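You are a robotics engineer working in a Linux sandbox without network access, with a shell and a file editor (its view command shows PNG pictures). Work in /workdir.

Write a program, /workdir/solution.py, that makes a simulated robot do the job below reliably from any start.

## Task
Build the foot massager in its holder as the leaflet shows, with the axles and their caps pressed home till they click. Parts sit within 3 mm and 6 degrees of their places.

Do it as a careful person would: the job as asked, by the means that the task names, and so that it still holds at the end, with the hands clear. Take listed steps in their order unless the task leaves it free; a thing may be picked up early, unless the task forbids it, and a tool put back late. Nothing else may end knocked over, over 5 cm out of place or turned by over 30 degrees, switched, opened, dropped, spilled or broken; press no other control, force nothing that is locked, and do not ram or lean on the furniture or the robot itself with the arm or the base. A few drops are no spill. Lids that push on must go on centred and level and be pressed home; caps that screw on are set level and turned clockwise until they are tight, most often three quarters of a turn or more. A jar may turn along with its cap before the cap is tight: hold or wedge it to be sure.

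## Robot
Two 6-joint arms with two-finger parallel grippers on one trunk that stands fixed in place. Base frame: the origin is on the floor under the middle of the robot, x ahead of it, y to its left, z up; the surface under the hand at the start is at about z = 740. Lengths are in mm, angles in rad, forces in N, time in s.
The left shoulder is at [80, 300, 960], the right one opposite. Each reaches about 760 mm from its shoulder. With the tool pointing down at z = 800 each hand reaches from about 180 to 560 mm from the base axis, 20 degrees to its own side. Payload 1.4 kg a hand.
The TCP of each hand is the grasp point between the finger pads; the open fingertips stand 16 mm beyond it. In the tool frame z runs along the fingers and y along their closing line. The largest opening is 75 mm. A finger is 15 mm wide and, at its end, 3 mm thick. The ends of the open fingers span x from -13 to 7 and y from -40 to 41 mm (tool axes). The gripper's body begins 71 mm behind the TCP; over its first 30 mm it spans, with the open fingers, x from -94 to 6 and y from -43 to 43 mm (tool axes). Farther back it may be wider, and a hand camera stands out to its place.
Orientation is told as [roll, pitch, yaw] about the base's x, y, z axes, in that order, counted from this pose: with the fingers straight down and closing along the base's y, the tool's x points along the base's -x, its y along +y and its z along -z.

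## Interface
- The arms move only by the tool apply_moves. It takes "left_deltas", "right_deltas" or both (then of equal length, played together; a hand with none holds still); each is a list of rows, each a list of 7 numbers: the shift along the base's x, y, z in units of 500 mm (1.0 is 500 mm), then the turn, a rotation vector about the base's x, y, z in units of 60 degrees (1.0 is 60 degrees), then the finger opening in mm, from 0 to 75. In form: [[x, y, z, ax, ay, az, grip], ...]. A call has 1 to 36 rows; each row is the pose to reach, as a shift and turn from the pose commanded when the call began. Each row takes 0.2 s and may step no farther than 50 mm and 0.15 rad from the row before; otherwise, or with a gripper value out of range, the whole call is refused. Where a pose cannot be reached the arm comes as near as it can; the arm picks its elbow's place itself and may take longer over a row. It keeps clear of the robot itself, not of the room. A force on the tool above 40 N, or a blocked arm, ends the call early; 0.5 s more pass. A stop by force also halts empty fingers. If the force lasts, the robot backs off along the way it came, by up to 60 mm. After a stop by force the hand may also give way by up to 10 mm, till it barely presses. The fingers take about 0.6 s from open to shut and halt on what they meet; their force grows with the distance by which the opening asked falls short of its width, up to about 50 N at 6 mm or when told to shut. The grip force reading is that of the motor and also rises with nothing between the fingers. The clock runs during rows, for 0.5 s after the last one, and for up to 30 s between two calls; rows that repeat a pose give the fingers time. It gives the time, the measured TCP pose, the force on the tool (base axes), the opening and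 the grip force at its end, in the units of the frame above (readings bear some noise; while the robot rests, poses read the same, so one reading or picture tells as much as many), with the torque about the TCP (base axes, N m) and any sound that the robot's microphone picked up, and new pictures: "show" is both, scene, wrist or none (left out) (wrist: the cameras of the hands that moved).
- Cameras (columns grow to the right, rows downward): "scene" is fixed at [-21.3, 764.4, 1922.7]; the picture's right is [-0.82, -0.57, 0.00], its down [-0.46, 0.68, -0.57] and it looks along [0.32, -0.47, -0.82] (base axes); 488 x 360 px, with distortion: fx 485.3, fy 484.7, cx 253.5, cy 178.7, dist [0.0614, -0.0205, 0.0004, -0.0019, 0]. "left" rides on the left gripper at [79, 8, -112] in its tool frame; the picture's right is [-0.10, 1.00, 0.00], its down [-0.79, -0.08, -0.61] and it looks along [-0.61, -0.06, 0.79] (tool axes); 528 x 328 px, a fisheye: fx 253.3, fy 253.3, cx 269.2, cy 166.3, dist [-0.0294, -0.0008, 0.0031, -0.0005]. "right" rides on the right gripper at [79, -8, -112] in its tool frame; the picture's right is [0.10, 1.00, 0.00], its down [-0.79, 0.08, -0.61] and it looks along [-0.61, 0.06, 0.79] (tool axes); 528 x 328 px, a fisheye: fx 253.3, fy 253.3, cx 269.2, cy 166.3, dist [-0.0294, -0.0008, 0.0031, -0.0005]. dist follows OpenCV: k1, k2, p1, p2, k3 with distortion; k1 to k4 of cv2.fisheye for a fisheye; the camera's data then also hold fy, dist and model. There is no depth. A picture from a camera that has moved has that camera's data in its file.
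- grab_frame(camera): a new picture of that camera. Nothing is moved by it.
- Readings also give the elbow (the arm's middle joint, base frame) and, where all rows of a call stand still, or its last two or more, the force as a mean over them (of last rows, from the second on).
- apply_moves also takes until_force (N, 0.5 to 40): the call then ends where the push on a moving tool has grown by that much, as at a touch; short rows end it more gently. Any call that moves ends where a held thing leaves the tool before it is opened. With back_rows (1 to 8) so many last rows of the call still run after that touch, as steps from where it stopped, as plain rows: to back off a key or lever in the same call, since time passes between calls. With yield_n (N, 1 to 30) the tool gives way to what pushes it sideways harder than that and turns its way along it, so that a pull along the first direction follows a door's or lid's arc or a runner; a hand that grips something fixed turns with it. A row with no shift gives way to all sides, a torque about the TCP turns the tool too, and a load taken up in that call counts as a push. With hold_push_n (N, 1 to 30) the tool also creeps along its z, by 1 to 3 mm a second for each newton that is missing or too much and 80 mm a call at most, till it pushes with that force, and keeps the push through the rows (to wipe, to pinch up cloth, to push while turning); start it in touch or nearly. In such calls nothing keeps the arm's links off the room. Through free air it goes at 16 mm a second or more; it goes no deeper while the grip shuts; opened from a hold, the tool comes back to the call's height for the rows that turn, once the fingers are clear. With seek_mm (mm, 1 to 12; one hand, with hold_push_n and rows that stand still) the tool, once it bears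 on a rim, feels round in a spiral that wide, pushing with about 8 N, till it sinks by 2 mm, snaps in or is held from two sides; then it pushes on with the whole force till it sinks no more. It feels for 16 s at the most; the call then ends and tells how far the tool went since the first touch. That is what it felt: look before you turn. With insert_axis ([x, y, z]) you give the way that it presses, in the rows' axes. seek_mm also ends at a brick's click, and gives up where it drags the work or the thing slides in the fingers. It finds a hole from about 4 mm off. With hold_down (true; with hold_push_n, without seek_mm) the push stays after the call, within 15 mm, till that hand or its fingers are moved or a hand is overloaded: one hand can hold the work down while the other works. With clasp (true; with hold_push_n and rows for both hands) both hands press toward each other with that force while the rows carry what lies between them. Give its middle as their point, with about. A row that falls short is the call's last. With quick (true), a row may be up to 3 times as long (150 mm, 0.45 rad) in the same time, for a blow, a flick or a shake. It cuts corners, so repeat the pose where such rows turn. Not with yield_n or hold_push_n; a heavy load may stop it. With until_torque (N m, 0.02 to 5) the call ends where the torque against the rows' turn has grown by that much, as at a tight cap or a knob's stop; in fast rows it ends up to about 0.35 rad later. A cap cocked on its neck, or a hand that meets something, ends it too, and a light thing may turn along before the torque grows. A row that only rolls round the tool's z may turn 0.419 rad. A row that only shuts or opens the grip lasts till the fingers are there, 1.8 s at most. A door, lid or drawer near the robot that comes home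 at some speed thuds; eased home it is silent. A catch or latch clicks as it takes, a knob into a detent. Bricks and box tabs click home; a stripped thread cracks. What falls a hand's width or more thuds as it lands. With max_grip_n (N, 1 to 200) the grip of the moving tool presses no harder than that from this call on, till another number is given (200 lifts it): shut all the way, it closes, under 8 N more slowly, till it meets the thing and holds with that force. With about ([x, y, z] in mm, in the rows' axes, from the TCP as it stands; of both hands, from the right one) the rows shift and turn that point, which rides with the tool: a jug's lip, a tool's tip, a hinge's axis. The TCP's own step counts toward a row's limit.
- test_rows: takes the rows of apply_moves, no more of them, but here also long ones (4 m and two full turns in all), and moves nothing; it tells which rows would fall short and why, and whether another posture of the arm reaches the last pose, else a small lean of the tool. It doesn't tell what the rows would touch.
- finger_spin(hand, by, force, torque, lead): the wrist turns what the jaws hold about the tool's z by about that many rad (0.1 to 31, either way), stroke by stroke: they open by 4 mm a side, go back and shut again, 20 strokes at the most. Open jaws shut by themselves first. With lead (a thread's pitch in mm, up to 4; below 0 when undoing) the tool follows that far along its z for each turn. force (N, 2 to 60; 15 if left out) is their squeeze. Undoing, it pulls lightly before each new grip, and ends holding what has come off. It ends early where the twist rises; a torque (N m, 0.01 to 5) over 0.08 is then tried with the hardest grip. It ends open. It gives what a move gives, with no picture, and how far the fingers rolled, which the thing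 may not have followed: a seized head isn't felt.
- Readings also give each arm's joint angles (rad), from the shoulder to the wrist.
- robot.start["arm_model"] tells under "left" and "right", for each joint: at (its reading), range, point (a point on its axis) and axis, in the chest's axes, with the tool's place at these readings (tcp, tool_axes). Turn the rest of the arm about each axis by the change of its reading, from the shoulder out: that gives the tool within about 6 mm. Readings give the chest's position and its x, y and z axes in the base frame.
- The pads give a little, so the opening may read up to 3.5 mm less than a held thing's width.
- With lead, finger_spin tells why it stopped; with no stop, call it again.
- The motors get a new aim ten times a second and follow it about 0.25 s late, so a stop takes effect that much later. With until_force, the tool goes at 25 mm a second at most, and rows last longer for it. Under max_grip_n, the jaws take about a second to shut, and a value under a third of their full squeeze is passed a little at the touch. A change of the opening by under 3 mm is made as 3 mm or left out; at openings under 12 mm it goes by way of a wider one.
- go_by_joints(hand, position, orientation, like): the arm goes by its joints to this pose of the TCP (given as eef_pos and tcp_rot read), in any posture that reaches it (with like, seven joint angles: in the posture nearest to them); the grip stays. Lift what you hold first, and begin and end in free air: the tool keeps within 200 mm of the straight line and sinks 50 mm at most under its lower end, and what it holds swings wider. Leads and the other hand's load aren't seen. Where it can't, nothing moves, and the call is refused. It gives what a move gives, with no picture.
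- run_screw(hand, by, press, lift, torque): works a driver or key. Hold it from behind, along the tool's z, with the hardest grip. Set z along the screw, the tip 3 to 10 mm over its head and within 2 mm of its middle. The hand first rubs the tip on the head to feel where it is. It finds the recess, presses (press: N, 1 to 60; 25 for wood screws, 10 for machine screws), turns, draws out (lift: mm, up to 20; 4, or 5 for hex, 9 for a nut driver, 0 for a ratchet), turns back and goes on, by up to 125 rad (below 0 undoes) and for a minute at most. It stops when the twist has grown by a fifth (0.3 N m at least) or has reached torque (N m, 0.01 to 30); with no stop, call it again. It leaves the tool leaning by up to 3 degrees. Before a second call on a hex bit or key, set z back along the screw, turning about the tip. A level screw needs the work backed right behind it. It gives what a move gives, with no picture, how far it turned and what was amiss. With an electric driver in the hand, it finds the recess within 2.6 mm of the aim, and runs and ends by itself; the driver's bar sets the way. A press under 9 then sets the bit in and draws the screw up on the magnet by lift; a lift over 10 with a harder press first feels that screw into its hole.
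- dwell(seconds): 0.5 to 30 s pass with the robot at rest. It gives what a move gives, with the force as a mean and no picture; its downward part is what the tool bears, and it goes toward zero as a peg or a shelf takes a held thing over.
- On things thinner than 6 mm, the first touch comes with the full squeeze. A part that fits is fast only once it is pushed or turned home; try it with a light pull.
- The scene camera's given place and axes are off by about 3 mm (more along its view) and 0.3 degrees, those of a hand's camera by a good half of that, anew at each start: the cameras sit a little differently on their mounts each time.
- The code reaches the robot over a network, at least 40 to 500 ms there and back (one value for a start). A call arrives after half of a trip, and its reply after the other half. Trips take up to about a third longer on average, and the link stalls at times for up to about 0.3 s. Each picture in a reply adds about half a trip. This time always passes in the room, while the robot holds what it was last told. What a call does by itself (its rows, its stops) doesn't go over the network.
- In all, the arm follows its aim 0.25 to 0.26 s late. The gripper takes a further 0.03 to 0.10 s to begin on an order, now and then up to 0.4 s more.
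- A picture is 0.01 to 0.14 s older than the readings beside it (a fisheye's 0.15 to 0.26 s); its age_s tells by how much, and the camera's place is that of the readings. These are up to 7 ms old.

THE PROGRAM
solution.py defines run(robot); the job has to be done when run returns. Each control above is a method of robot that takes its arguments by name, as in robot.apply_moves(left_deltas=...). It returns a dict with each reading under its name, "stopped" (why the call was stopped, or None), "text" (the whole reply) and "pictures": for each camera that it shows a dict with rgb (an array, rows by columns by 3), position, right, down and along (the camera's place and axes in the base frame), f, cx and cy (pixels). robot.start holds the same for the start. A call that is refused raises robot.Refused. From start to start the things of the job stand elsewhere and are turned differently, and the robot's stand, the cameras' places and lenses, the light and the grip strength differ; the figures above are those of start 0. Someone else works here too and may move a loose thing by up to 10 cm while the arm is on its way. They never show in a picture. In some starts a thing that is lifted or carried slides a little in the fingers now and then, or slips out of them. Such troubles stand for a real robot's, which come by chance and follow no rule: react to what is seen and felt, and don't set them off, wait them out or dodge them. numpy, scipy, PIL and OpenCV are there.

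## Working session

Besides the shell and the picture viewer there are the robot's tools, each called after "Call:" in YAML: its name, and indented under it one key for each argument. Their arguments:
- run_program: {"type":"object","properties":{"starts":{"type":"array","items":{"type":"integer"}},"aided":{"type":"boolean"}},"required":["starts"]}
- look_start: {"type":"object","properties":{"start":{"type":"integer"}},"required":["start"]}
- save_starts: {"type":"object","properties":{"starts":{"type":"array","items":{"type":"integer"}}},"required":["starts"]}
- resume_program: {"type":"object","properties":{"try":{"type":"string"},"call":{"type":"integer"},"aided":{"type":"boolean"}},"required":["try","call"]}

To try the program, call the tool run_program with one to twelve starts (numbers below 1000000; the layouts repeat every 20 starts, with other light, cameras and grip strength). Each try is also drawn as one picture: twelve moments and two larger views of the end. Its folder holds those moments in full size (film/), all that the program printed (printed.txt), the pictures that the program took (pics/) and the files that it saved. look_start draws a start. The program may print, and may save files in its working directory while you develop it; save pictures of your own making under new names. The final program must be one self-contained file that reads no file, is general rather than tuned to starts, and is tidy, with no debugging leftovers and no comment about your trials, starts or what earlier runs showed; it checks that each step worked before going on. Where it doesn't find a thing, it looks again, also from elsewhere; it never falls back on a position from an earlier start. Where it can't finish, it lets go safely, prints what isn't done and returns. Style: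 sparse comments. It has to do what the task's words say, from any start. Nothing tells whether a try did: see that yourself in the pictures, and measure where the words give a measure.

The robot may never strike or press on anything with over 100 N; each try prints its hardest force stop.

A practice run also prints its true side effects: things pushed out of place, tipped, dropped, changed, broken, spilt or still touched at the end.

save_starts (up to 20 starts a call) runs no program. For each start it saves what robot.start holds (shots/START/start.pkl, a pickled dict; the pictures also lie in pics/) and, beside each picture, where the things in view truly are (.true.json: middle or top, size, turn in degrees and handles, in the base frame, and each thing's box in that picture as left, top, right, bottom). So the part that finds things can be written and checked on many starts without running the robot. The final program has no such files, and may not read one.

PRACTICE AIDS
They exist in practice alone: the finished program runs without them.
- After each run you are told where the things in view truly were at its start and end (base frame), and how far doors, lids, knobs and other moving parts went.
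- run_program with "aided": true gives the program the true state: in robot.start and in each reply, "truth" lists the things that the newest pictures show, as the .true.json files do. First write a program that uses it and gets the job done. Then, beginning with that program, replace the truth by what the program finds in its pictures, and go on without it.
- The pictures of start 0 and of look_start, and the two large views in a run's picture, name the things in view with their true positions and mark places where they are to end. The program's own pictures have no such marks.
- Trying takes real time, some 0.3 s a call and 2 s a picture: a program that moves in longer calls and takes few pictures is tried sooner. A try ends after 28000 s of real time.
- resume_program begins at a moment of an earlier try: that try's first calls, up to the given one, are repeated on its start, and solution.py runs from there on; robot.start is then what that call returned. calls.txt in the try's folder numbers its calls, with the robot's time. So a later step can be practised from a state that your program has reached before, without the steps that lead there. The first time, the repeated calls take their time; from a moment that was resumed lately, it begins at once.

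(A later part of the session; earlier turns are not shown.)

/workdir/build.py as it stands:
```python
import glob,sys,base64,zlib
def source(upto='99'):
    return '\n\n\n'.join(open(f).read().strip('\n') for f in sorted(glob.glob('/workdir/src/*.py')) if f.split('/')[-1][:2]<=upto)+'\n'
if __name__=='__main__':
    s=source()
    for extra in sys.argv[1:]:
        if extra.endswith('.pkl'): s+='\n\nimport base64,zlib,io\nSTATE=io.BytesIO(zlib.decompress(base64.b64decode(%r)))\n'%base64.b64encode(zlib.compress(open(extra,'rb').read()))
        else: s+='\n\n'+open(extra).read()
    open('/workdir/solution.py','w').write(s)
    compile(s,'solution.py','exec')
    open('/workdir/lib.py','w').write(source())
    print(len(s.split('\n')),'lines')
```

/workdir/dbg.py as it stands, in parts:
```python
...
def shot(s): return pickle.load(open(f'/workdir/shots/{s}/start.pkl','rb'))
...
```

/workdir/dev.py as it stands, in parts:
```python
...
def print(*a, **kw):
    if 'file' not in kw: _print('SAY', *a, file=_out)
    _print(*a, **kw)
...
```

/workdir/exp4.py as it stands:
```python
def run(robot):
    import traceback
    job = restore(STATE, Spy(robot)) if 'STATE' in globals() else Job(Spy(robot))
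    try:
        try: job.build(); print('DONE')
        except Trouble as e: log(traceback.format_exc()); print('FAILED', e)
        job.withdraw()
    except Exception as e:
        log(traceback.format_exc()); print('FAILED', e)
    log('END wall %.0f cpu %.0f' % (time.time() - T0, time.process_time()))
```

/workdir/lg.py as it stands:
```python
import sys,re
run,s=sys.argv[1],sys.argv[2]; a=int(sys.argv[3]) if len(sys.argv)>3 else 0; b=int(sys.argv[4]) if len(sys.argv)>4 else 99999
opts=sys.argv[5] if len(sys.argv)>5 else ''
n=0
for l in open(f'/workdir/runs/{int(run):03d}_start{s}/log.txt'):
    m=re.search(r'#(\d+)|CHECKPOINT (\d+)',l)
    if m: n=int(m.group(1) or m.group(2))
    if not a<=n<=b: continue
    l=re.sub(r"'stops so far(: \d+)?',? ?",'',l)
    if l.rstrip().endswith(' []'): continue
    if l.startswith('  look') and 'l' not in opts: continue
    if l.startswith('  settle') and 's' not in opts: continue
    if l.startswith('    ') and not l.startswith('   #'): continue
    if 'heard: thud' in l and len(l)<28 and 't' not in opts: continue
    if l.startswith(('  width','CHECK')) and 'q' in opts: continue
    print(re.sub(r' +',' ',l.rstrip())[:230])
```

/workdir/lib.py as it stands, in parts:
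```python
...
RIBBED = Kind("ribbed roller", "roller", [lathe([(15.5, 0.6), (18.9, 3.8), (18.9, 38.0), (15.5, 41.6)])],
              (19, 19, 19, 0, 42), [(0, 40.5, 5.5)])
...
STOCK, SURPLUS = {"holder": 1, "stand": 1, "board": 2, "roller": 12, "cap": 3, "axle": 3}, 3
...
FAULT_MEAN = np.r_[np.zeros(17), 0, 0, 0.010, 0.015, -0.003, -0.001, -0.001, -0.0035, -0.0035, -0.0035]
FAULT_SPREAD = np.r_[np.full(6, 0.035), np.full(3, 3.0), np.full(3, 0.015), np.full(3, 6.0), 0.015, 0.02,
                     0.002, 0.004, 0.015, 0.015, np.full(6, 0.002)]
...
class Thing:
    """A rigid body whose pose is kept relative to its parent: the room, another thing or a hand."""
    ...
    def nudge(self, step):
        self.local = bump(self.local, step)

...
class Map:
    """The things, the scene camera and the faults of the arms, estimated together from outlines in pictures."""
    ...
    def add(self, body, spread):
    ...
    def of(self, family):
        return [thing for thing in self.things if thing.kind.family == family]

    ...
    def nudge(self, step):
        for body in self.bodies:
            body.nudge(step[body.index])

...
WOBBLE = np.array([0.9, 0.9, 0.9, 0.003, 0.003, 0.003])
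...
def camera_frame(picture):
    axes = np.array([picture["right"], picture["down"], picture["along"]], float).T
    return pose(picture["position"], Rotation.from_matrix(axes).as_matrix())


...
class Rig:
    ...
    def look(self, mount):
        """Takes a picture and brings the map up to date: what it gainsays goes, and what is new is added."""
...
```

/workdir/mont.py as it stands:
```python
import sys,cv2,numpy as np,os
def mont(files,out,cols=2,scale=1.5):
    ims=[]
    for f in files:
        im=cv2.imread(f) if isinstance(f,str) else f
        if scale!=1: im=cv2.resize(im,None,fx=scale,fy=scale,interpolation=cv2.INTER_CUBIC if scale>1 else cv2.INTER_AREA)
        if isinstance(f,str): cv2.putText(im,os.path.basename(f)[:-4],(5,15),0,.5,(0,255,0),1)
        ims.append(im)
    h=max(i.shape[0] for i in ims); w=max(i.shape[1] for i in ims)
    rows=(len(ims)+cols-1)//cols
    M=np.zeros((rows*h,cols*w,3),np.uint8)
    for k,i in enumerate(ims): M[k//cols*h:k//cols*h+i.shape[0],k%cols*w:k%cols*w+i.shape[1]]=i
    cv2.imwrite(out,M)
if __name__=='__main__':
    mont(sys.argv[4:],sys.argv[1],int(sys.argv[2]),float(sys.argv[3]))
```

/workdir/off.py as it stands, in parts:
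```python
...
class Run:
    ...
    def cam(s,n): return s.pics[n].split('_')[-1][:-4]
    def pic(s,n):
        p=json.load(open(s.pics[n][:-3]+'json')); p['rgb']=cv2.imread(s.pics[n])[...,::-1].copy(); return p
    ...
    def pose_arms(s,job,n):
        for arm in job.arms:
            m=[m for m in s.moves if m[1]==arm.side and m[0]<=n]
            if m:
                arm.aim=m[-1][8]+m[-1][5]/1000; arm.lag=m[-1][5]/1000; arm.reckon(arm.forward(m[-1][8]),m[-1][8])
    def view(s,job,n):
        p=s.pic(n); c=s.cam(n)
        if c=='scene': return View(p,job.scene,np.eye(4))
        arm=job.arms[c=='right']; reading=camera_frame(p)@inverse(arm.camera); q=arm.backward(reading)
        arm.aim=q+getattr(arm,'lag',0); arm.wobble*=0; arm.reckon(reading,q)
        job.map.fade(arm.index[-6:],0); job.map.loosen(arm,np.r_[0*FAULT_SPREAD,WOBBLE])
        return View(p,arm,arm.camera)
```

View /tmp/a.png

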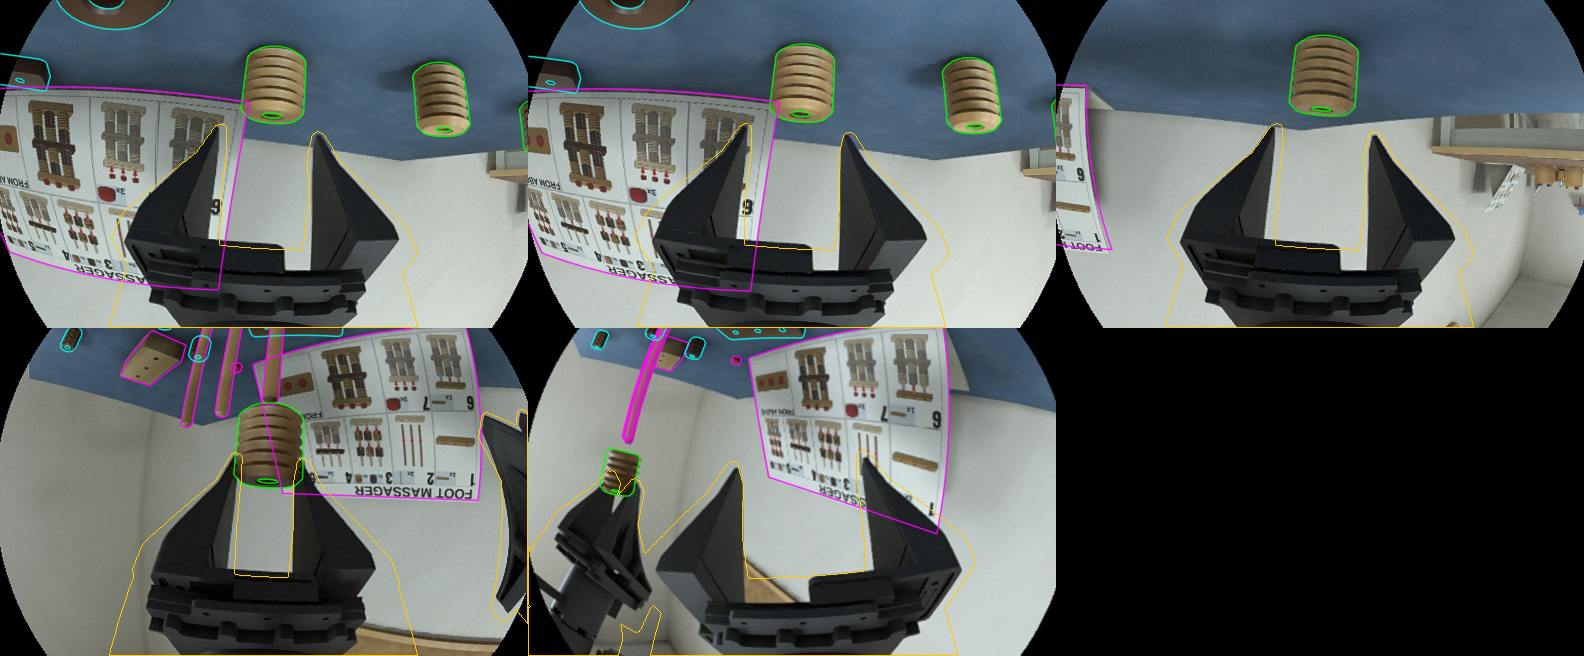

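```bash
cd /workdir && cat > t10.py <<'EOF'
# replay the survey of recorded runs with the present code
from off import *
class Rep:
    class Refused(Exception): pass
    def __init__(s,start): s.start=shot(start%20) if os.path.exists(f'shots/{start%20}/start.pkl') else None
for run,start in ((18,1),(18,2),(18,4),(18,5),(18,6),(18,7),(25,20),(25,26),(25,27),(25,29)):
    R=Run(run,start)
    pics={}
    for c in ('scene','left','right'):
        p=json.load(open(f'{R.dir}/pics/000_{c}.json')) if os.path.exists(f'{R.dir}/pics/000_{c}.json') else None
        pics[c]=p
    old=R.job(R.states[0])
    job=object.__new__(Job); job.map=Map(); job.holder=None; job.arms=job.map.arms=old.arms
    for a in job.arms:
        a.faults=FAULT_MEAN.copy(); a.wobble*=0; a.load=None; a.nudge(np.zeros(33)); job.map.add(a,np.r_[FAULT_SPREAD,WOBBLE])
    ns=[n for n in sorted(R.pics) if n<=R.states[0]]
    job.scene=job.map.add(Thing(None,camera_frame(R.pic([n for n in ns if R.cam(n)=='scene'][0]))),np.repeat([4,.006],3))
    out=[]
    for n in ns:
        R.pose_arms(job,n)
        job.view=lambda mount: R.view(job,n)
        mount=job.scene if R.cam(n)=='scene' else job.arms[R.cam(n)=='right']
        job.look(mount)
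        out.append('%s%d/%d'%(R.cam(n)[0],sum(t.support>.5 for t in job.map.things),sum(t.gainsaid for t in job.map.things)))
    print(run,start,' '.join(out),{f:len(job.map.of(f)) for f in [*STOCK,'leaflet']},sum(t.kind is RIBBED for t in job.map.things))
EOF
python3 t10.py
```

```text
18 1 s21/0 l19/0 l16/0 l14/0 l11/0 r19/0 r14/0 r14/0 r7/0 s1/0 {'holder': 1, 'stand': 1, 'board': 2, 'roller': 12, 'cap': 3, 'axle': 3, 'leaflet': 1} 6
18 2 s21/0 l15/0 l13/0 l9/0 l6/0 r19/0 r15/0 r15/0 r9/0 s22/0 {'holder': 1, 'stand': 1, 'board': 2, 'roller': 12, 'cap': 3, 'axle': 3, 'leaflet': 1} 6
18 4 s4/0 l1/0 l1/0 l0/0 l0/0 r4/0 r4/0 r14/0 r9/0 s13/0 {'holder': 0, 'stand': 1, 'board': 3, 'roller': 8, 'cap': 3, 'axle': 3, 'leaflet': 0} 3
18 5 s20/0 l16/0 l16/0 l14/0 l12/0 r19/0 r12/0 r9/0 r9/0 s20/0 {'holder': 1, 'stand': 1, 'board': 2, 'roller': 12, 'cap': 3, 'axle': 3, 'leaflet': 1} 6
18 6 s20/0 l16/0 l8/0 l4/0 l4/0 r14/0 r15/0 r19/0 r17/0 s20/0 {'holder': 1, 'stand': 1, 'board': 2, 'roller': 12, 'cap': 3, 'axle': 3, 'leaflet': 1} 6
18 7 s17/0 l21/0 l17/0 l11/0 l11/0 r19/0 r18/0 r10/0 r14/0 s14/0 {'holder': 1, 'stand': 1, 'board': 2, 'roller': 12, 'cap': 3, 'axle': 3, 'leaflet': 1} 6
25 20 s18/0 l18/0 l14/0 l14/0 l13/0 r17/0 r13/0 r9/0 r7/0 s19/0 {'holder': 1, 'stand': 1, 'board': 2, 'roller': 12, 'cap': 3, 'axle': 3, 'leaflet': 1} 6
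25 26 s22/0 l16/0 l8/0 l3/0 l4/0 r12/0 r15/0 r19/0 r17/0 s21/0 {'holder': 1, 'stand': 1, 'board': 2, 'roller': 12, 'cap': 3, 'axle': 3, 'leaflet': 1} 6
25 27 s15/0 l20/0 l13/0 l9/0 l11/0 r19/0 r18/0 r11/0 r14/0 s19/0 {'holder': 1, 'stand': 1, 'board': 2, 'roller': 13, 'cap': 3, 'axle': 3, 'leaflet': 1} 7
25 29 s21/0 l19/0 l17/0 l14/0 l11/0 r15/0 r16/0 r12/0 r11/0 s21/0 {'holder': 1, 'stand': 1, 'board': 2, 'roller': 12, 'cap': 3, 'axle': 3, 'leaflet': 1} 6
```

```bash
cd /workdir && python3 lg.py 18 4 0 40 lq | cut -c1-200 | head -30; ls runs/018_start4/o00* runs/018_start4/o01* runs/018_start4/o02* | head -20; python3 mont.py /tmp/a.png 2 0.7 $(ls runs/018_start4/o*scene.jpg | head -2) $(ls runs/018_start4/o*left.jpg | head -2)
```

```text
 look #5 scene moved [0. 0. 0.] 0.00deg sup 0.1s
 MAP #5 +axl[ 525. -400.] +axl[ 507. -444.] +axl[ 526. -400.] +axl[ 544. -356.]
 look #7 left moved [6.5 2.7 3.2] 2.17deg sup 9000 0.1s
 look #9 left moved [0.8 1. 0.8] 0.37deg sup 5000 0.1s
 look #11 left moved [ 0. -0.2 0. ] 0.15deg sup 0000 0.1s
 look #13 left moved [-0.2 0.2 -0.2] 0.17deg sup 0 0.1s
 look #15 right moved [-3.5 -6.3 -0.3] 3.69deg sup 9999 0.2s
 look #17 right moved [ 0.7 -1.9 0.3] 0.76deg sup 9999 0.1s
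 look #19 right moved [-0.9 2.7 -0.6] 1.20deg sup 9990 0.1s
 MAP #19 18
 look #21 right moved [ 1.2 -1.2 -1.3] 0.67deg sup 935949099899008 0.4s
 MAP #21 +mid[ 399. -128.]
 look #22 scene moved [-1.7 -0.6 1.4] 0.20deg sup 9998090990090009956 0.3s
 MAP #22 +rib[505. 296.] +rib[456. 101.] +rib[497. 175.] +rib[268. 210.] +kno[315. 8.]
 look #23 scene moved [-0. 0. -0.5] 0.03deg sup 999809099009000994608054 0.4s
Traceback (most recent call last):
 File "solution.py", line 1699, in run
 File "solution.py", line 1559, in build
 File "solution.py", line 1526, in mount
 File "solution.py", line 1663, in outer
 File "solution.py", line 1375, in fetch
 File "solution.py", line 1338, in loose
 File "solution.py", line 1320, in holder
IndexError: list index out of range

SAY FAILED list index out of range
END wall 35 cpu 5
runs/018_start4/o005_scene.jpg
runs/018_start4/o007_left.jpg
runs/018_start4/o009_left.jpg
runs/018_start4/o011_left.jpg
runs/018_start4/o013_left.jpg
runs/018_start4/o015_right.jpg
runs/018_start4/o017_right.jpg
runs/018_start4/o019_right.jpg
runs/018_start4/o021_right.jpg
runs/018_start4/o022_scene.jpg
runs/018_start4/o023_scene.jpg
```

View /tmp/a.png

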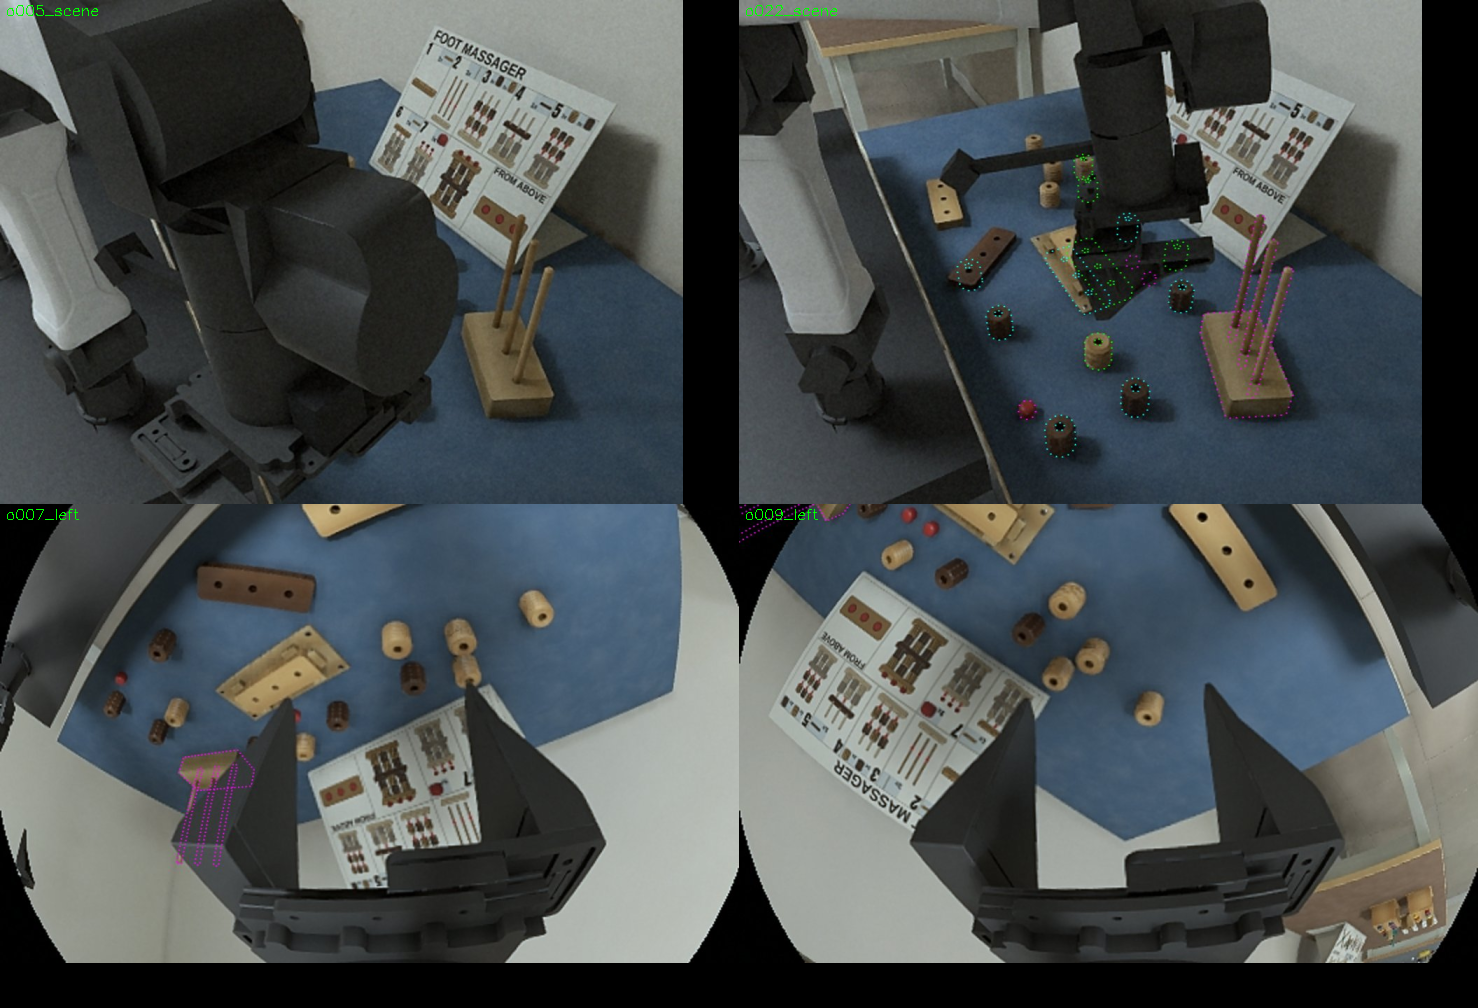

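```bash
cd /workdir && python3 build.py dev.py exp4.py
```

```text
2134 lines
```

Call:
run_program:
  starts: [24,28,30,31,32,33]

```text
start 24: the program ran to its end; ended at 1218 s after 608 calls; force stops 0; side effects: fm base tipped; fm axle3 is still touched; picture: runs/026_start24/film.png
truly, at the start (base frame, mm): ribbed roller middle [460.0, 92.0, 761.0], turned -59.0 degrees; knobbed roller middle [368.0, -384.0, 761.0], turned 82.0 degrees; ribbed roller middle [501.0, 167.0, 761.0], turned 113.0 degrees; knobbed roller middle [526.0, -256.0, 761.0], turned -128.0 degrees; ribbed roller middle [508.0, 280.0, 761.0], turned -136.0 degrees; knobbed roller middle [535.0, 76.0, 761.0], turned -149.0 degrees; middle rail middle [291.0, -10.0, 747.0], turned -139.0 degrees; knobbed roller middle [259.0, -180.0, 761.0], turned -86.0 degrees; ribbed roller middle [564.0, 151.0, 761.0], turned 165.0 degrees; knobbed roller middle [260.0, -390.0, 761.0], turned 113.0 degrees; ribbed roller middle [362.0, -294.0, 761.0], turned -41.0 degrees; knobbed roller middle [541.0, -66.0, 761.0], turned -6.0 degrees; ribbed roller middle [574.0, -170.0, 761.0], turned -97.0 degrees; end board middle [277.0, 177.0, 749.0], turned -98.0 degrees; wooden axle middle [548.0, -355.0, 860.0], turned -113.0 degrees; wooden axle middle [530.0, -399.0, 860.0], turned -113.0 degrees
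truly, at the end (base frame, mm): ribbed roller middle [460.0, 92.0, 761.0], turned -59.0 degrees; knobbed roller middle [368.0, -384.0, 761.0], turned 82.0 degrees; ribbed roller middle [501.0, 167.0, 761.0], turned 113.0 degrees; knobbed roller middle [526.0, -256.0, 761.0], turned -128.0 degrees; knobbed roller middle [535.0, 76.0, 761.0], turned -149.0 degrees; middle rail middle [291.0, -10.0, 747.0], turned -139.0 degrees; knobbed roller middle [259.0, -180.0, 761.0], turned -86.0 degrees; ribbed roller middle [564.0, 151.0, 761.0], turned 165.0 degrees; knobbed roller middle [260.0, -390.0, 761.0], turned 113.0 degrees; ribbed roller middle [362.0, -294.0, 761.0], turned -41.0 degrees; knobbed roller middle [542.0, -61.0, 761.0], turned -8.0 degrees; ribbed roller middle [574.0, -170.0, 761.0], turned -97.0 degrees; end board middle [277.0, 177.0, 749.0], turned -98.0 degrees; wooden axle middle [548.0, -355.0, 860.0], turned -113.0 degrees; wooden axle middle [529.0, -399.0, 860.0], turned -113.0 degrees; wooden axle middle [311.0, -415.0, 1046.0], turned -156.0 degrees
Trying again: the right arm was stopped (out of reach).
Trying again: the right arm was held back.
Trying again: the right arm was held back.
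Trying again: the right arm was held back.
Trying again: the right arm was held back.
Trying again: the right arm was stopped (out of reach).
Trying again: the axle at -14 mm over hole 3 does not go on.
Trying again: the right arm was stopped (out of reach).
Trying again: the right arm was held back.
Trying again: the right arm was held back.
Trying again: the right arm was held back.
Trying again: the right arm was held back.
FAILED the axle at -14 mm over hole 3 could not be fitted

start 28: the program ran to its end; ended at 1254 s after 758 calls; force stops 0; side effects: none; picture: runs/026_start28/film.png
truly, at the start (base frame, mm): ribbed roller middle [350.0, 219.0, 761.0], turned -137.0 degrees; knobbed roller middle [396.0, 308.0, 761.0], turned 39.0 degrees; ribbed roller middle [272.0, 236.0, 761.0], turned -60.0 degrees; knobbed roller middle [331.0, -114.0, 761.0], turned 156.0 degrees; ribbed roller middle [291.0, 361.0, 761.0], turned 134.0 degrees; knobbed roller middle [531.0, 364.0, 761.0], turned 106.0 degrees; middle rail middle [294.0, 30.0, 747.0], turned 31.0 degrees; knobbed roller middle [241.0, -169.0, 761.0], turned -81.0 degrees; ribbed roller middle [540.0, 14.0, 761.0], turned 39.0 degrees; knobbed roller middle [592.0, 130.0, 761.0], turned 179.0 degrees; ribbed roller middle [317.0, -183.0, 761.0], turned -161.0 degrees; knobbed roller middle [206.0, 210.0, 761.0], turned 21.0 degrees; ribbed roller middle [536.0, 221.0, 761.0], turned -72.0 degrees; end board middle [370.0, 533.0, 749.0], turned 10.0 degrees; wooden axle middle [664.0, -112.0, 860.0], turned -123.0 degrees; wooden axle middle [638.0, -152.0, 860.0], turned -123.0 degrees
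truly, at the end (base frame, mm): ribbed roller middle [430.0, 146.0, 925.0], turned -125.0 degrees; knobbed roller middle [430.0, 54.0, 827.0], turned -82.0 degrees; ribbed roller middle [429.0, 54.0, 925.0], turned -98.0 degrees; knobbed roller middle [429.0, 100.0, 785.0], turned 160.0 degrees; ribbed roller middle [429.0, 100.0, 883.0], turned -19.0 degrees; knobbed roller middle [429.0, 146.0, 827.0], turned 63.0 degrees; middle rail middle [429.0, 100.0, 855.0], turned -90.0 degrees; knobbed roller middle [430.0, 54.0, 883.0], turned -6.0 degrees; ribbed roller middle [429.0, 100.0, 827.0], turned 84.0 degrees; knobbed roller middle [429.0, 146.0, 883.0], turned -177.0 degrees; ribbed roller middle [430.0, 54.0, 785.0], turned -91.0 degrees; knobbed roller middle [429.0, 100.0, 925.0], turned 86.0 degrees; ribbed roller middle [430.0, 146.0, 785.0], turned -122.0 degrees; end board middle [429.0, 100.0, 955.0], turned -90.0 degrees; axle cap middle [429.0, 54.0, 973.0], turned -90.0 degrees; axle cap middle [429.0, 146.0, 973.0], turned -111.0 degrees
Trying again: the left arm was stopped (out of reach).
Trying again: the ribbed roller is not where it was.
DONE

start 30: the program ran to its end; ended at 1403 s after 837 calls; force stops 0; side effects: none; picture: runs/026_start30/film.png
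truly, at the start (base frame, mm): ribbed roller middle [454.0, 170.0, 761.0], turned 142.0 degrees; knobbed roller middle [297.0, -142.0, 761.0], turned -135.0 degrees; ribbed roller middle [581.0, -113.0, 761.0], turned 43.0 degrees; knobbed roller middle [687.0, -321.0, 761.0], turned -73.0 degrees; ribbed roller middle [548.0, 1.0, 761.0], turned 176.0 degrees; knobbed roller middle [391.0, 240.0, 761.0], turned 147.0 degrees; middle rail middle [386.0, -388.0, 747.0], turned 84.0 degrees; knobbed roller middle [309.0, -452.0, 761.0], turned -141.0 degrees; ribbed roller middle [611.0, 146.0, 761.0], turned -29.0 degrees; knobbed roller middle [303.0, -556.0, 761.0], turned -84.0 degrees; ribbed roller middle [477.0, -408.0, 761.0], turned -31.0 degrees; knobbed roller middle [533.0, 84.0, 761.0], turned 52.0 degrees; ribbed roller middle [466.0, 22.0, 761.0], turned -71.0 degrees; end board middle [325.0, 77.0, 749.0], turned -112.0 degrees; wooden axle middle [575.0, -348.0, 860.0], turned -86.0 degrees; wooden axle middle [579.0, -396.0, 860.0], turned -86.0 degrees
truly, at the end (base frame, mm): ribbed roller middle [481.0, -196.0, 785.0], turned 130.0 degrees; knobbed roller middle [480.0, -105.0, 883.0], turned 175.0 degrees; ribbed roller middle [480.0, -150.0, 883.0], turned 150.0 degrees; knobbed roller middle [481.0, -196.0, 827.0], turned -14.0 degrees; ribbed roller middle [480.0, -197.0, 925.0], turned -138.0 degrees; knobbed roller middle [480.0, -197.0, 883.0], turned 161.0 degrees; middle rail middle [480.0, -151.0, 855.0], turned -90.0 degrees; knobbed roller middle [480.0, -150.0, 925.0], turned -99.0 degrees; ribbed roller middle [480.0, -105.0, 925.0], turned -35.0 degrees; knobbed roller middle [480.0, -104.0, 827.0], turned -16.0 degrees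; ribbed roller middle [480.0, -150.0, 827.0], turned 95.0 degrees; knobbed roller middle [480.0, -151.0, 785.0], turned 115.0 degrees; ribbed roller middle [480.0, -105.0, 785.0], turned -30.0 degrees; end board middle [480.0, -151.0, 955.0], turned -90.0 degrees; axle cap middle [480.0, -105.0, 973.0], turned 146.0 degrees; axle cap middle [480.0, -151.0, 973.0], turned 14.0 degrees
Trying again: the cap at 201 mm over hole 3 does not go on.
DONE

start 31: the program ran to its end; ended at 1465 s after 785 calls; force stops 0; side effects: none; picture: runs/026_start31/film.png
truly, at the start (base frame, mm): ribbed roller middle [613.0, 141.0, 761.0], turned 48.0 degrees; knobbed roller middle [630.0, -1.0, 761.0], turned 164.0 degrees; ribbed roller middle [280.0, 204.0, 761.0], turned -93.0 degrees; knobbed roller middle [471.0, -12.0, 761.0], turned 176.0 degrees; ribbed roller middle [451.0, 318.0, 761.0], turned -169.0 degrees; knobbed roller middle [385.0, 256.0, 761.0], turned -180.0 degrees; middle rail middle [334.0, -49.0, 747.0], turned -42.0 degrees; knobbed roller middle [715.0, -137.0, 761.0], turned -83.0 degrees; ribbed roller middle [622.0, 501.0, 761.0], turned 34.0 degrees; knobbed roller middle [352.0, 190.0, 761.0], turned 166.0 degrees; ribbed roller middle [364.0, -160.0, 761.0], turned 7.0 degrees; knobbed roller middle [525.0, 472.0, 761.0], turned 159.0 degrees; ribbed roller middle [270.0, 344.0, 761.0], turned 176.0 degrees; end board middle [333.0, 416.0, 749.0], turned -90.0 degrees; wooden axle middle [577.0, -92.0, 860.0], turned -98.0 degrees; wooden axle middle [571.0, -139.0, 860.0], turned -98.0 degrees
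truly, at the end (base frame, mm): ribbed roller middle [480.0, 104.0, 785.0], turned -4.0 degrees; knobbed roller middle [480.0, 103.0, 883.0], turned 95.0 degrees; ribbed roller middle [480.0, 195.0, 925.0], turned -38.0 degrees; knobbed roller middle [480.0, 195.0, 827.0], turned 173.0 degrees; ribbed roller middle [480.0, 149.0, 883.0], turned -172.0 degrees; knobbed roller middle [480.0, 104.0, 827.0], turned 87.0 degrees; middle rail middle [480.0, 150.0, 855.0], turned -90.0 degrees; knobbed roller middle [480.0, 149.0, 925.0], turned -63.0 degrees; ribbed roller middle [480.0, 149.0, 827.0], turned -50.0 degrees; knobbed roller middle [480.0, 195.0, 883.0], turned 106.0 degrees; ribbed roller middle [480.0, 196.0, 785.0], turned 54.0 degrees; knobbed roller middle [480.0, 149.0, 785.0], turned 44.0 degrees; ribbed roller middle [480.0, 103.0, 925.0], turned 176.0 degrees; end board middle [480.0, 149.0, 955.0], turned 90.0 degrees; axle cap middle [480.0, 104.0, 973.0], turned -105.0 degrees; axle cap middle [480.0, 150.0, 973.0], turned 75.0 degrees
DONE

start 32: the program ran to its end; ended at 2070 s after 1067 calls; force stops 0; side effects: none; picture: runs/026_start32/film.png
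truly, at the start (base frame, mm): ribbed roller middle [518.0, 217.0, 761.0], turned -133.0 degrees; knobbed roller middle [471.0, 86.0, 761.0], turned -107.0 degrees; ribbed roller middle [403.0, 185.0, 761.0], turned 121.0 degrees; knobbed roller middle [474.0, -313.0, 761.0], turned -75.0 degrees; ribbed roller middle [571.0, 361.0, 761.0], turned -119.0 degrees; knobbed roller middle [645.0, -4.0, 761.0], turned -146.0 degrees; middle rail middle [405.0, -90.0, 747.0], turned -87.0 degrees; knobbed roller middle [433.0, -482.0, 761.0], turned -78.0 degrees; ribbed roller middle [333.0, -162.0, 761.0], turned 63.0 degrees; knobbed roller middle [630.0, -116.0, 761.0], turned 157.0 degrees; ribbed roller middle [437.0, -241.0, 761.0], turned -95.0 degrees; knobbed roller middle [553.0, 90.0, 761.0], turned -9.0 degrees; ribbed roller middle [490.0, 297.0, 761.0], turned 159.0 degrees; end board middle [321.0, 89.0, 749.0], turned 91.0 degrees; wooden axle middle [652.0, -348.0, 860.0], turned -107.0 degrees; wooden axle middle [638.0, -394.0, 860.0], turned -107.0 degrees
truly, at the end (base frame, mm): ribbed roller middle [530.0, -55.0, 925.0], turned 141.0 degrees; knobbed roller middle [530.0, -101.0, 785.0], turned -96.0 degrees; ribbed roller middle [529.0, -147.0, 785.0], turned 95.0 degrees; knobbed roller middle [530.0, -55.0, 827.0], turned 36.0 degrees; ribbed roller middle [530.0, -101.0, 883.0], turned -160.0 degrees; knobbed roller middle [530.0, -102.0, 925.0], turned -162.0 degrees; middle rail middle [530.0, -101.0, 855.0], turned -91.0 degrees; knobbed roller middle [529.0, -147.0, 827.0], turned -40.0 degrees; ribbed roller middle [531.0, -55.0, 785.0], turned 51.0 degrees; knobbed roller middle [529.0, -147.0, 883.0], turned 153.0 degrees; ribbed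 roller middle [530.0, -101.0, 827.0], turned -82.0 degrees; knobbed roller middle [530.0, -55.0, 883.0], turned 22.0 degrees; ribbed roller middle [529.0, -147.0, 925.0], turned 165.0 degrees; end board middle [530.0, -101.0, 955.0], turned 89.0 degrees; axle cap middle [530.0, -55.0, 973.0], turned 152.0 degrees; axle cap middle [530.0, -147.0, 973.0], turned 59.0 degrees
Trying again: the axle at -14 mm over hole 2 does not go on.
DONE

start 33: the program ran to its end; ended at 1405 s after 828 calls; force stops 0; side effects: none; picture: runs/026_start33/film.png
truly, at the start (base frame, mm): ribbed roller middle [482.0, 170.0, 761.0], turned 60.0 degrees; knobbed roller middle [579.0, -81.0, 761.0], turned 89.0 degrees; ribbed roller middle [468.0, 38.0, 761.0], turned 36.0 degrees; knobbed roller middle [355.0, -360.0, 761.0], turned -163.0 degrees; ribbed roller middle [591.0, 238.0, 761.0], turned 109.0 degrees; knobbed roller middle [327.0, 227.0, 761.0], turned -35.0 degrees; middle rail middle [333.0, -284.0, 747.0], turned 179.0 degrees; knobbed roller middle [633.0, -196.0, 761.0], turned -134.0 degrees; ribbed roller middle [603.0, 121.0, 761.0], turned -166.0 degrees; knobbed roller middle [350.0, -142.0, 761.0], turned 128.0 degrees; ribbed roller middle [603.0, -535.0, 761.0], turned -150.0 degrees; knobbed roller middle [600.0, 52.0, 761.0], turned 73.0 degrees; ribbed roller middle [555.0, -282.0, 761.0], turned 104.0 degrees; end board middle [345.0, 45.0, 749.0], turned -69.0 degrees; wooden axle middle [494.0, -371.0, 860.0], turned -95.0 degrees; wooden axle middle [490.0, -419.0, 860.0], turned -95.0 degrees
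truly, at the end (base frame, mm): ribbed roller middle [480.0, -150.0, 827.0], turned 73.0 degrees; knobbed roller middle [480.0, -150.0, 925.0], turned 88.0 degrees; ribbed roller middle [481.0, -105.0, 785.0], turned 42.0 degrees; knobbed roller middle [480.0, -196.0, 827.0], turned -37.0 degrees; ribbed roller middle [480.0, -196.0, 925.0], turned 53.0 degrees; knobbed roller middle [480.0, -150.0, 785.0], turned -30.0 degrees; middle rail middle [480.0, -150.0, 855.0], turned -90.0 degrees; knobbed roller middle [481.0, -104.0, 883.0], turned -127.0 degrees; ribbed roller middle [480.0, -104.0, 925.0], turned -174.0 degrees; knobbed roller middle [481.0, -104.0, 827.0], turned -142.0 degrees; ribbed roller middle [480.0, -196.0, 785.0], turned -91.0 degrees; knobbed roller middle [480.0, -196.0, 883.0], turned 111.0 degrees; ribbed roller middle [480.0, -150.0, 883.0], turned 151.0 degrees; end board middle [480.0, -150.0, 955.0], turned -90.0 degrees; axle cap middle [480.0, -197.0, 973.0], turned -12.0 degrees; axle cap middle [480.0, -151.0, 973.0], turned -29.0 degrees
Trying again: the left arm was held back.
Trying again: the left arm was held back.
DONE
```

```bash
cd /workdir; python3 lg.py 26 24 0 130 lsq | cut -c1-220 | head -90; tail -qn1 runs/026_start*/log.txt
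```

```text
 look #5 scene moved [0. 0. 0.] 0.00deg sup 0.1s
 MAP #5 23
 registered left [ -3.5 -12.4 3.2] [-0.2 -2.4 3. ]
 look #7 left moved [ 0.5 -10.4 3.5] 3.55deg sup 99990009099999950997997 0.5s
 look #9 left moved [-1.3 2.2 -1.2] 0.61deg sup 909500069999599995 0.4s
 registered left [-2.9 -0.9 -3.6] [-0.1 0.7 -0.2]
 look #11 left moved [-1.8 0.6 -1.6] 1.01deg sup 09900000095090500908994 0.5s
 look #13 left moved [ 0.9 1.5 -0.4] 0.39deg sup 00000990090992 0.3s
 registered right [ 3. -14.2 6.6] [-3.4 1.8 -1.5]
 look #15 right moved [ 0.7 -12.4 -0.3] 3.58deg sup 999999999999959997009 0.5s
 registered right [ 2.9 -1.4 1.7] [ 0.1 -0.1 -0.3]
 look #17 right moved [ 2.2 1.6 -0.3] 0.76deg sup 9099999999999999999595 0.6s
 registered right [ 4.7 4.1 -1.4] [ 1. -0.2 0. ]
 look #19 right moved [ 6.7 3.2 -1.4] 1.25deg sup 99099909688919089099009 0.6s
 registered right [-1.3 3.7 -0.4] [ 0.4 -0.6 -0.5]
 look #21 right moved [ 1.4 2.8 -0.5] 0.92deg sup 900934999080909909004 0.4s
 look #23 scene moved [-0. -0.3 0.3] 0.03deg sup 98098899999999688398004 0.4s
SURVEY #23 {'holder': 1, 'stand': 1, 'board': 2, 'roller': 12, 'cap': 3, 'axle': 3, 'leaflet': 1} 6
ASIDE cap [ 510. -144. 740.]
PLAN #23 the cap at 201 mm over hole 3 right [ 510. -144. 740.] [ 0.57 -0. -0.82]
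 registered right [5. 3.5 0.5] [ 0.3 -0.4 0.2]
 look #25 right moved [6.1 4.3 0.8] 0.73deg sup 8900977879999054 0.3s
 look #27 right moved [ 0.2 -1. 0.2] 0.26deg sup 9900965709798005 0.3s
 settle #29 2 2 calls [ 4.6 2.3 2.3 0.2 -1.5 2. ] -> [-0.3 -0.6 -0.4 -0.2 -0.4 0.1]
 registered right [-0.9 1. -0.7] [0.1 0.2 0.4]
 look #31 right moved [-0.4 1. -0.8] 0.21deg sup 9900954708998014 load [ 6.5 0.3 18.3] [-32.3 0.2 -47. ] 0.89 0.4s
RELAY leave [380. 75. 740.]
 registered right [ 0.4 -3.3 -1.4] [-0.4 0.2 -0.1]
 look #34 right moved [ 0.5 -2.2 -1.7] 0.64deg sup 98906999083 load [ 6.6 0.4 18.2] [-32.3 0.2 -47. ] 0.98 0.4s
 settle #36 1 1 calls [ 2.4 1. -4.1 0.3 -0.5 0.3] -> [ 0.9 -0.2 -0.8 0.1 0.1 0.3]
 registered right [-2.1 1.1 -0.2] [ 0.1 0.2 -0. ]
 look #39 right moved [-2.3 1. -0.8] 0.14deg sup 98906999393 0.3s
 look #40 scene moved [ 0.1 -0.2 0.1] 0.02deg sup 07096790957990607498004 0.3s
PLAN #40 the axle at -14 mm over hole 3 right [ 508. -449. 748.] [ 0.74 0.44 -0.5 ]
 registered right [ 1.3 -1.2 0.1] [ 0.4 0.7 -0.7]
 look #42 right moved [ 3.9 -1.9 -0.9] 0.54deg sup 830999726400645925051 0.4s
 registered right [-1.2 -2.1 0.9] [ 0. -0.2 -0.4]
 look #44 right moved [ 0.7 -1.7 1.6] 0.39deg sup 80099870550075936062 0.3s
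 settle #44 0 0 calls [ 0.8 0.7 0.6 -0.4 -0.3 0.4] -> [ 0.8 0.7 0.6 -0.4 -0.3 0.4]
 look #46 right moved [-0.2 0.5 -0.1] 0.18deg sup 80093980540045946062 load [87.2 -0.1 55.5] [-50. 0.4 -27.4] 0.38 0.4s
 registered right [ 1.1 -0.3 3. ] [-0.3 -0.4 0.1]
 registered thing [ 2.8 -0.1 4. ] [-2.1 -3.3 -1.6]
 look #52 right moved [ 1.1 -0.9 1.8] 0.82deg sup 4989959456877909403 load [81.6 -0.1 50.2] [-49.7 0.3 -27.9] 0.87 0.8s
 look #52 left moved [-1. -2.9 -3.2] 0.31deg sup 4009899594568775909403 0.8s
 look #56 right moved [-0.9 0.9 -0.3] 0.28deg sup 9989979266879909403 load [81.4 -0.1 49.7] [-49.8 0.3 -27.6] 0.83 0.7s
 look #56 left moved [-0.4 -0.5 -0.3] 0.09deg sup 9009899792668795909403 0.7s
 settle #58 2 2 calls [ 5.5 1.2 -2.5 0.5 -0.7 0. ] -> [ 0.3 -0.7 -1.7 -0. 0.1 0.2]
 dipped #59 [0.7 0.2 2.2] [0.7 0.2] F [-2.2 -2.7 4.7]
 pressed #64 False [42] [ 0.6 0.9 -1.3] [0.6 0.9] 0.1 F [-0.2 -0.5 1.5]
 registered thing [-4.8 0.5 9.7] [ -0. -11.2 0.1]
 look #67 right moved [ 0.9 0.6 -0.4] 0.27deg sup 5979968265878909403 load [78.2 -0.2 43.1] [-51.6 0.5 -24.2] 0.76 0.7s
 look #67 left moved [-0.4 -0.3 -0.2] 0.08deg sup 5009799682658785909403 0.7s
 look #71 right moved [ 0. -0.7 -0.2] 0.15deg sup 6949979156779909003 load [74.9 -0.2 41.2] [-51.6 0.5 -24.2] 0.43 0.6s
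 look #71 left moved [-0.4 -0.2 -0.4] 0.08deg sup 6109499791567795909003 0.7s
 settle #85 13 14 calls [ 5.1 -0. -1.9 -0.4 -1.1 0. ] -> [ 4.6 0.2 -1.3 0.6 -0.7 -0.7]
 look #87 right moved [-0. -0.3 0.2] 0.17deg sup 7949959056779909003 load [68. -0.1 38.8] [-51.2 0.4 -25. ] 0.41 0.6s
 look #87 left moved [-0.4 -0.2 -0.2] 0.07deg sup 7009499590567795909003 0.7s
 settle #101 13 14 calls [ 3.9 0.9 -8.6 1.1 0.1 0. ] -> [ 3.2 1.2 -8.2 1.1 -0.2 0.3]
 look #103 right moved [ 0.2 -0.2 0.3] 0.12deg sup 7959969065779909003 load [69.1 -0.1 39. ] [-51.4 0.5 -24.7] 0.52 0.8s
 look #103 left moved [-0.3 -0.2 -0.1] 0.07deg sup 7109599690657795909003 0.8s
 settle #117 13 14 calls [ 3.2 1.3 -7.5 0.9 -0.3 0. ] -> [ 2.8 2.2 -7.3 1.3 -0.1 0.1]
 look #119 right moved [0.1 0.3 0.1] 0.13deg sup 8959969065779909003 load [69.1 -0.1 39.9] [-50.8 0.4 -25.8] 0.52 0.7s
 look #119 left moved [-0.5 -0.2 -0.2] 0.10deg sup 8109599690657795909003 0.7s
END wall 1554 cpu 70
END wall 1961 cpu 124
END wall 2939 cpu 133
END wall 2695 cpu 131
END wall 3390 cpu 146
END wall 2572 cpu 123
```

View /workdir/runs/026_start24/film.png

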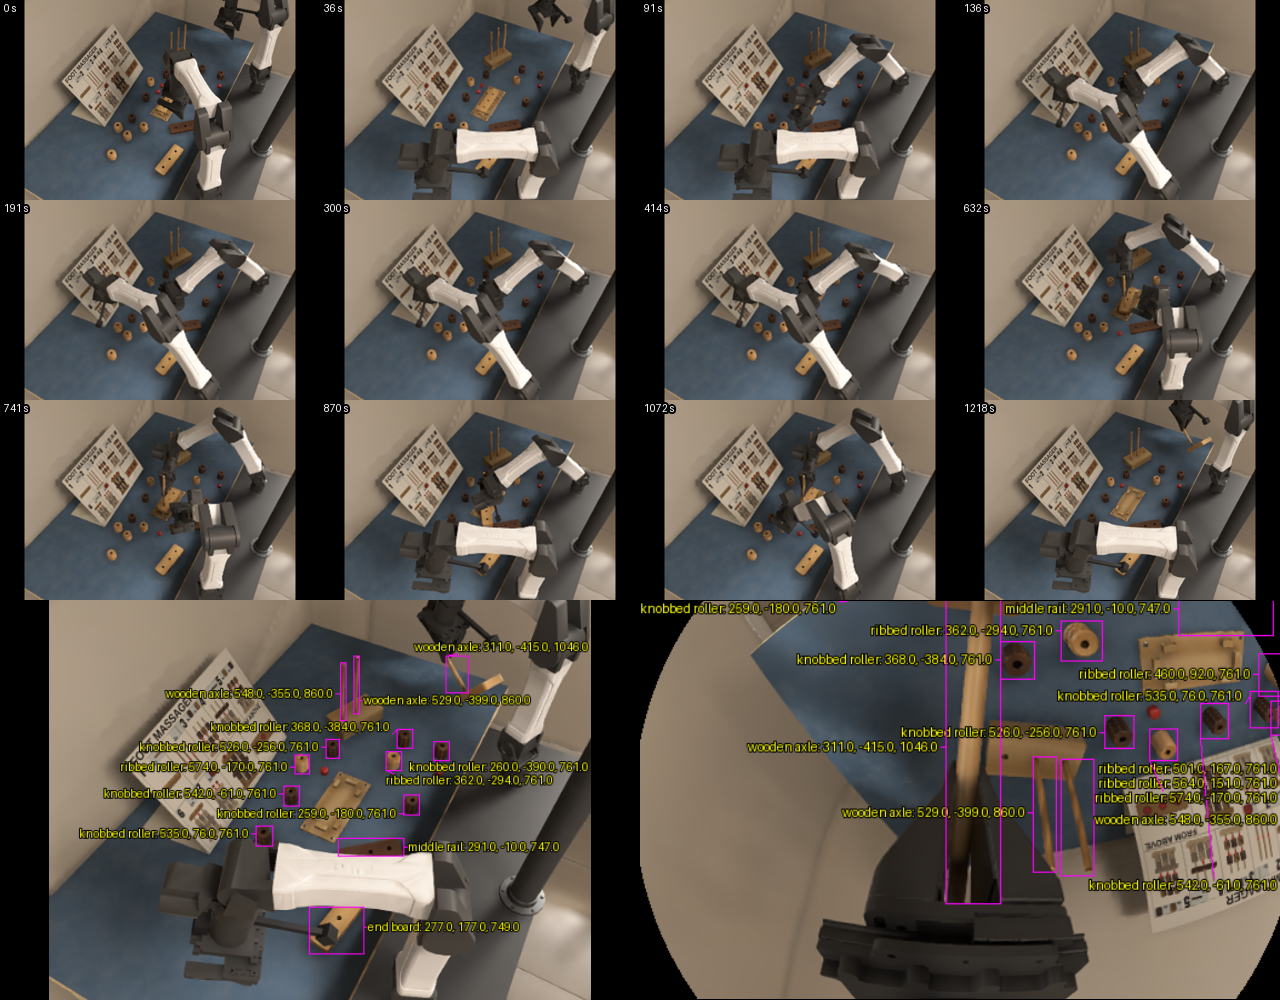

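```bash
cd /workdir && ls runs/026_start24/o0[45]*; python3 mont.py /tmp/a.png 2 0.8 runs/026_start24/o046_right.jpg runs/026_start24/o052_right.jpg runs/026_start24/o052_left.jpg runs/026_start24/o056_left.jpg; grep -n "snap" runs/026_start24/log.txt | head
```

```text
runs/026_start24/o040_scene.jpg
runs/026_start24/o042_right.jpg
runs/026_start24/o044_right.jpg
runs/026_start24/o046_right.jpg
runs/026_start24/o052_left.jpg
runs/026_start24/o052_right.jpg
runs/026_start24/o056_left.jpg
runs/026_start24/o056_right.jpg
```

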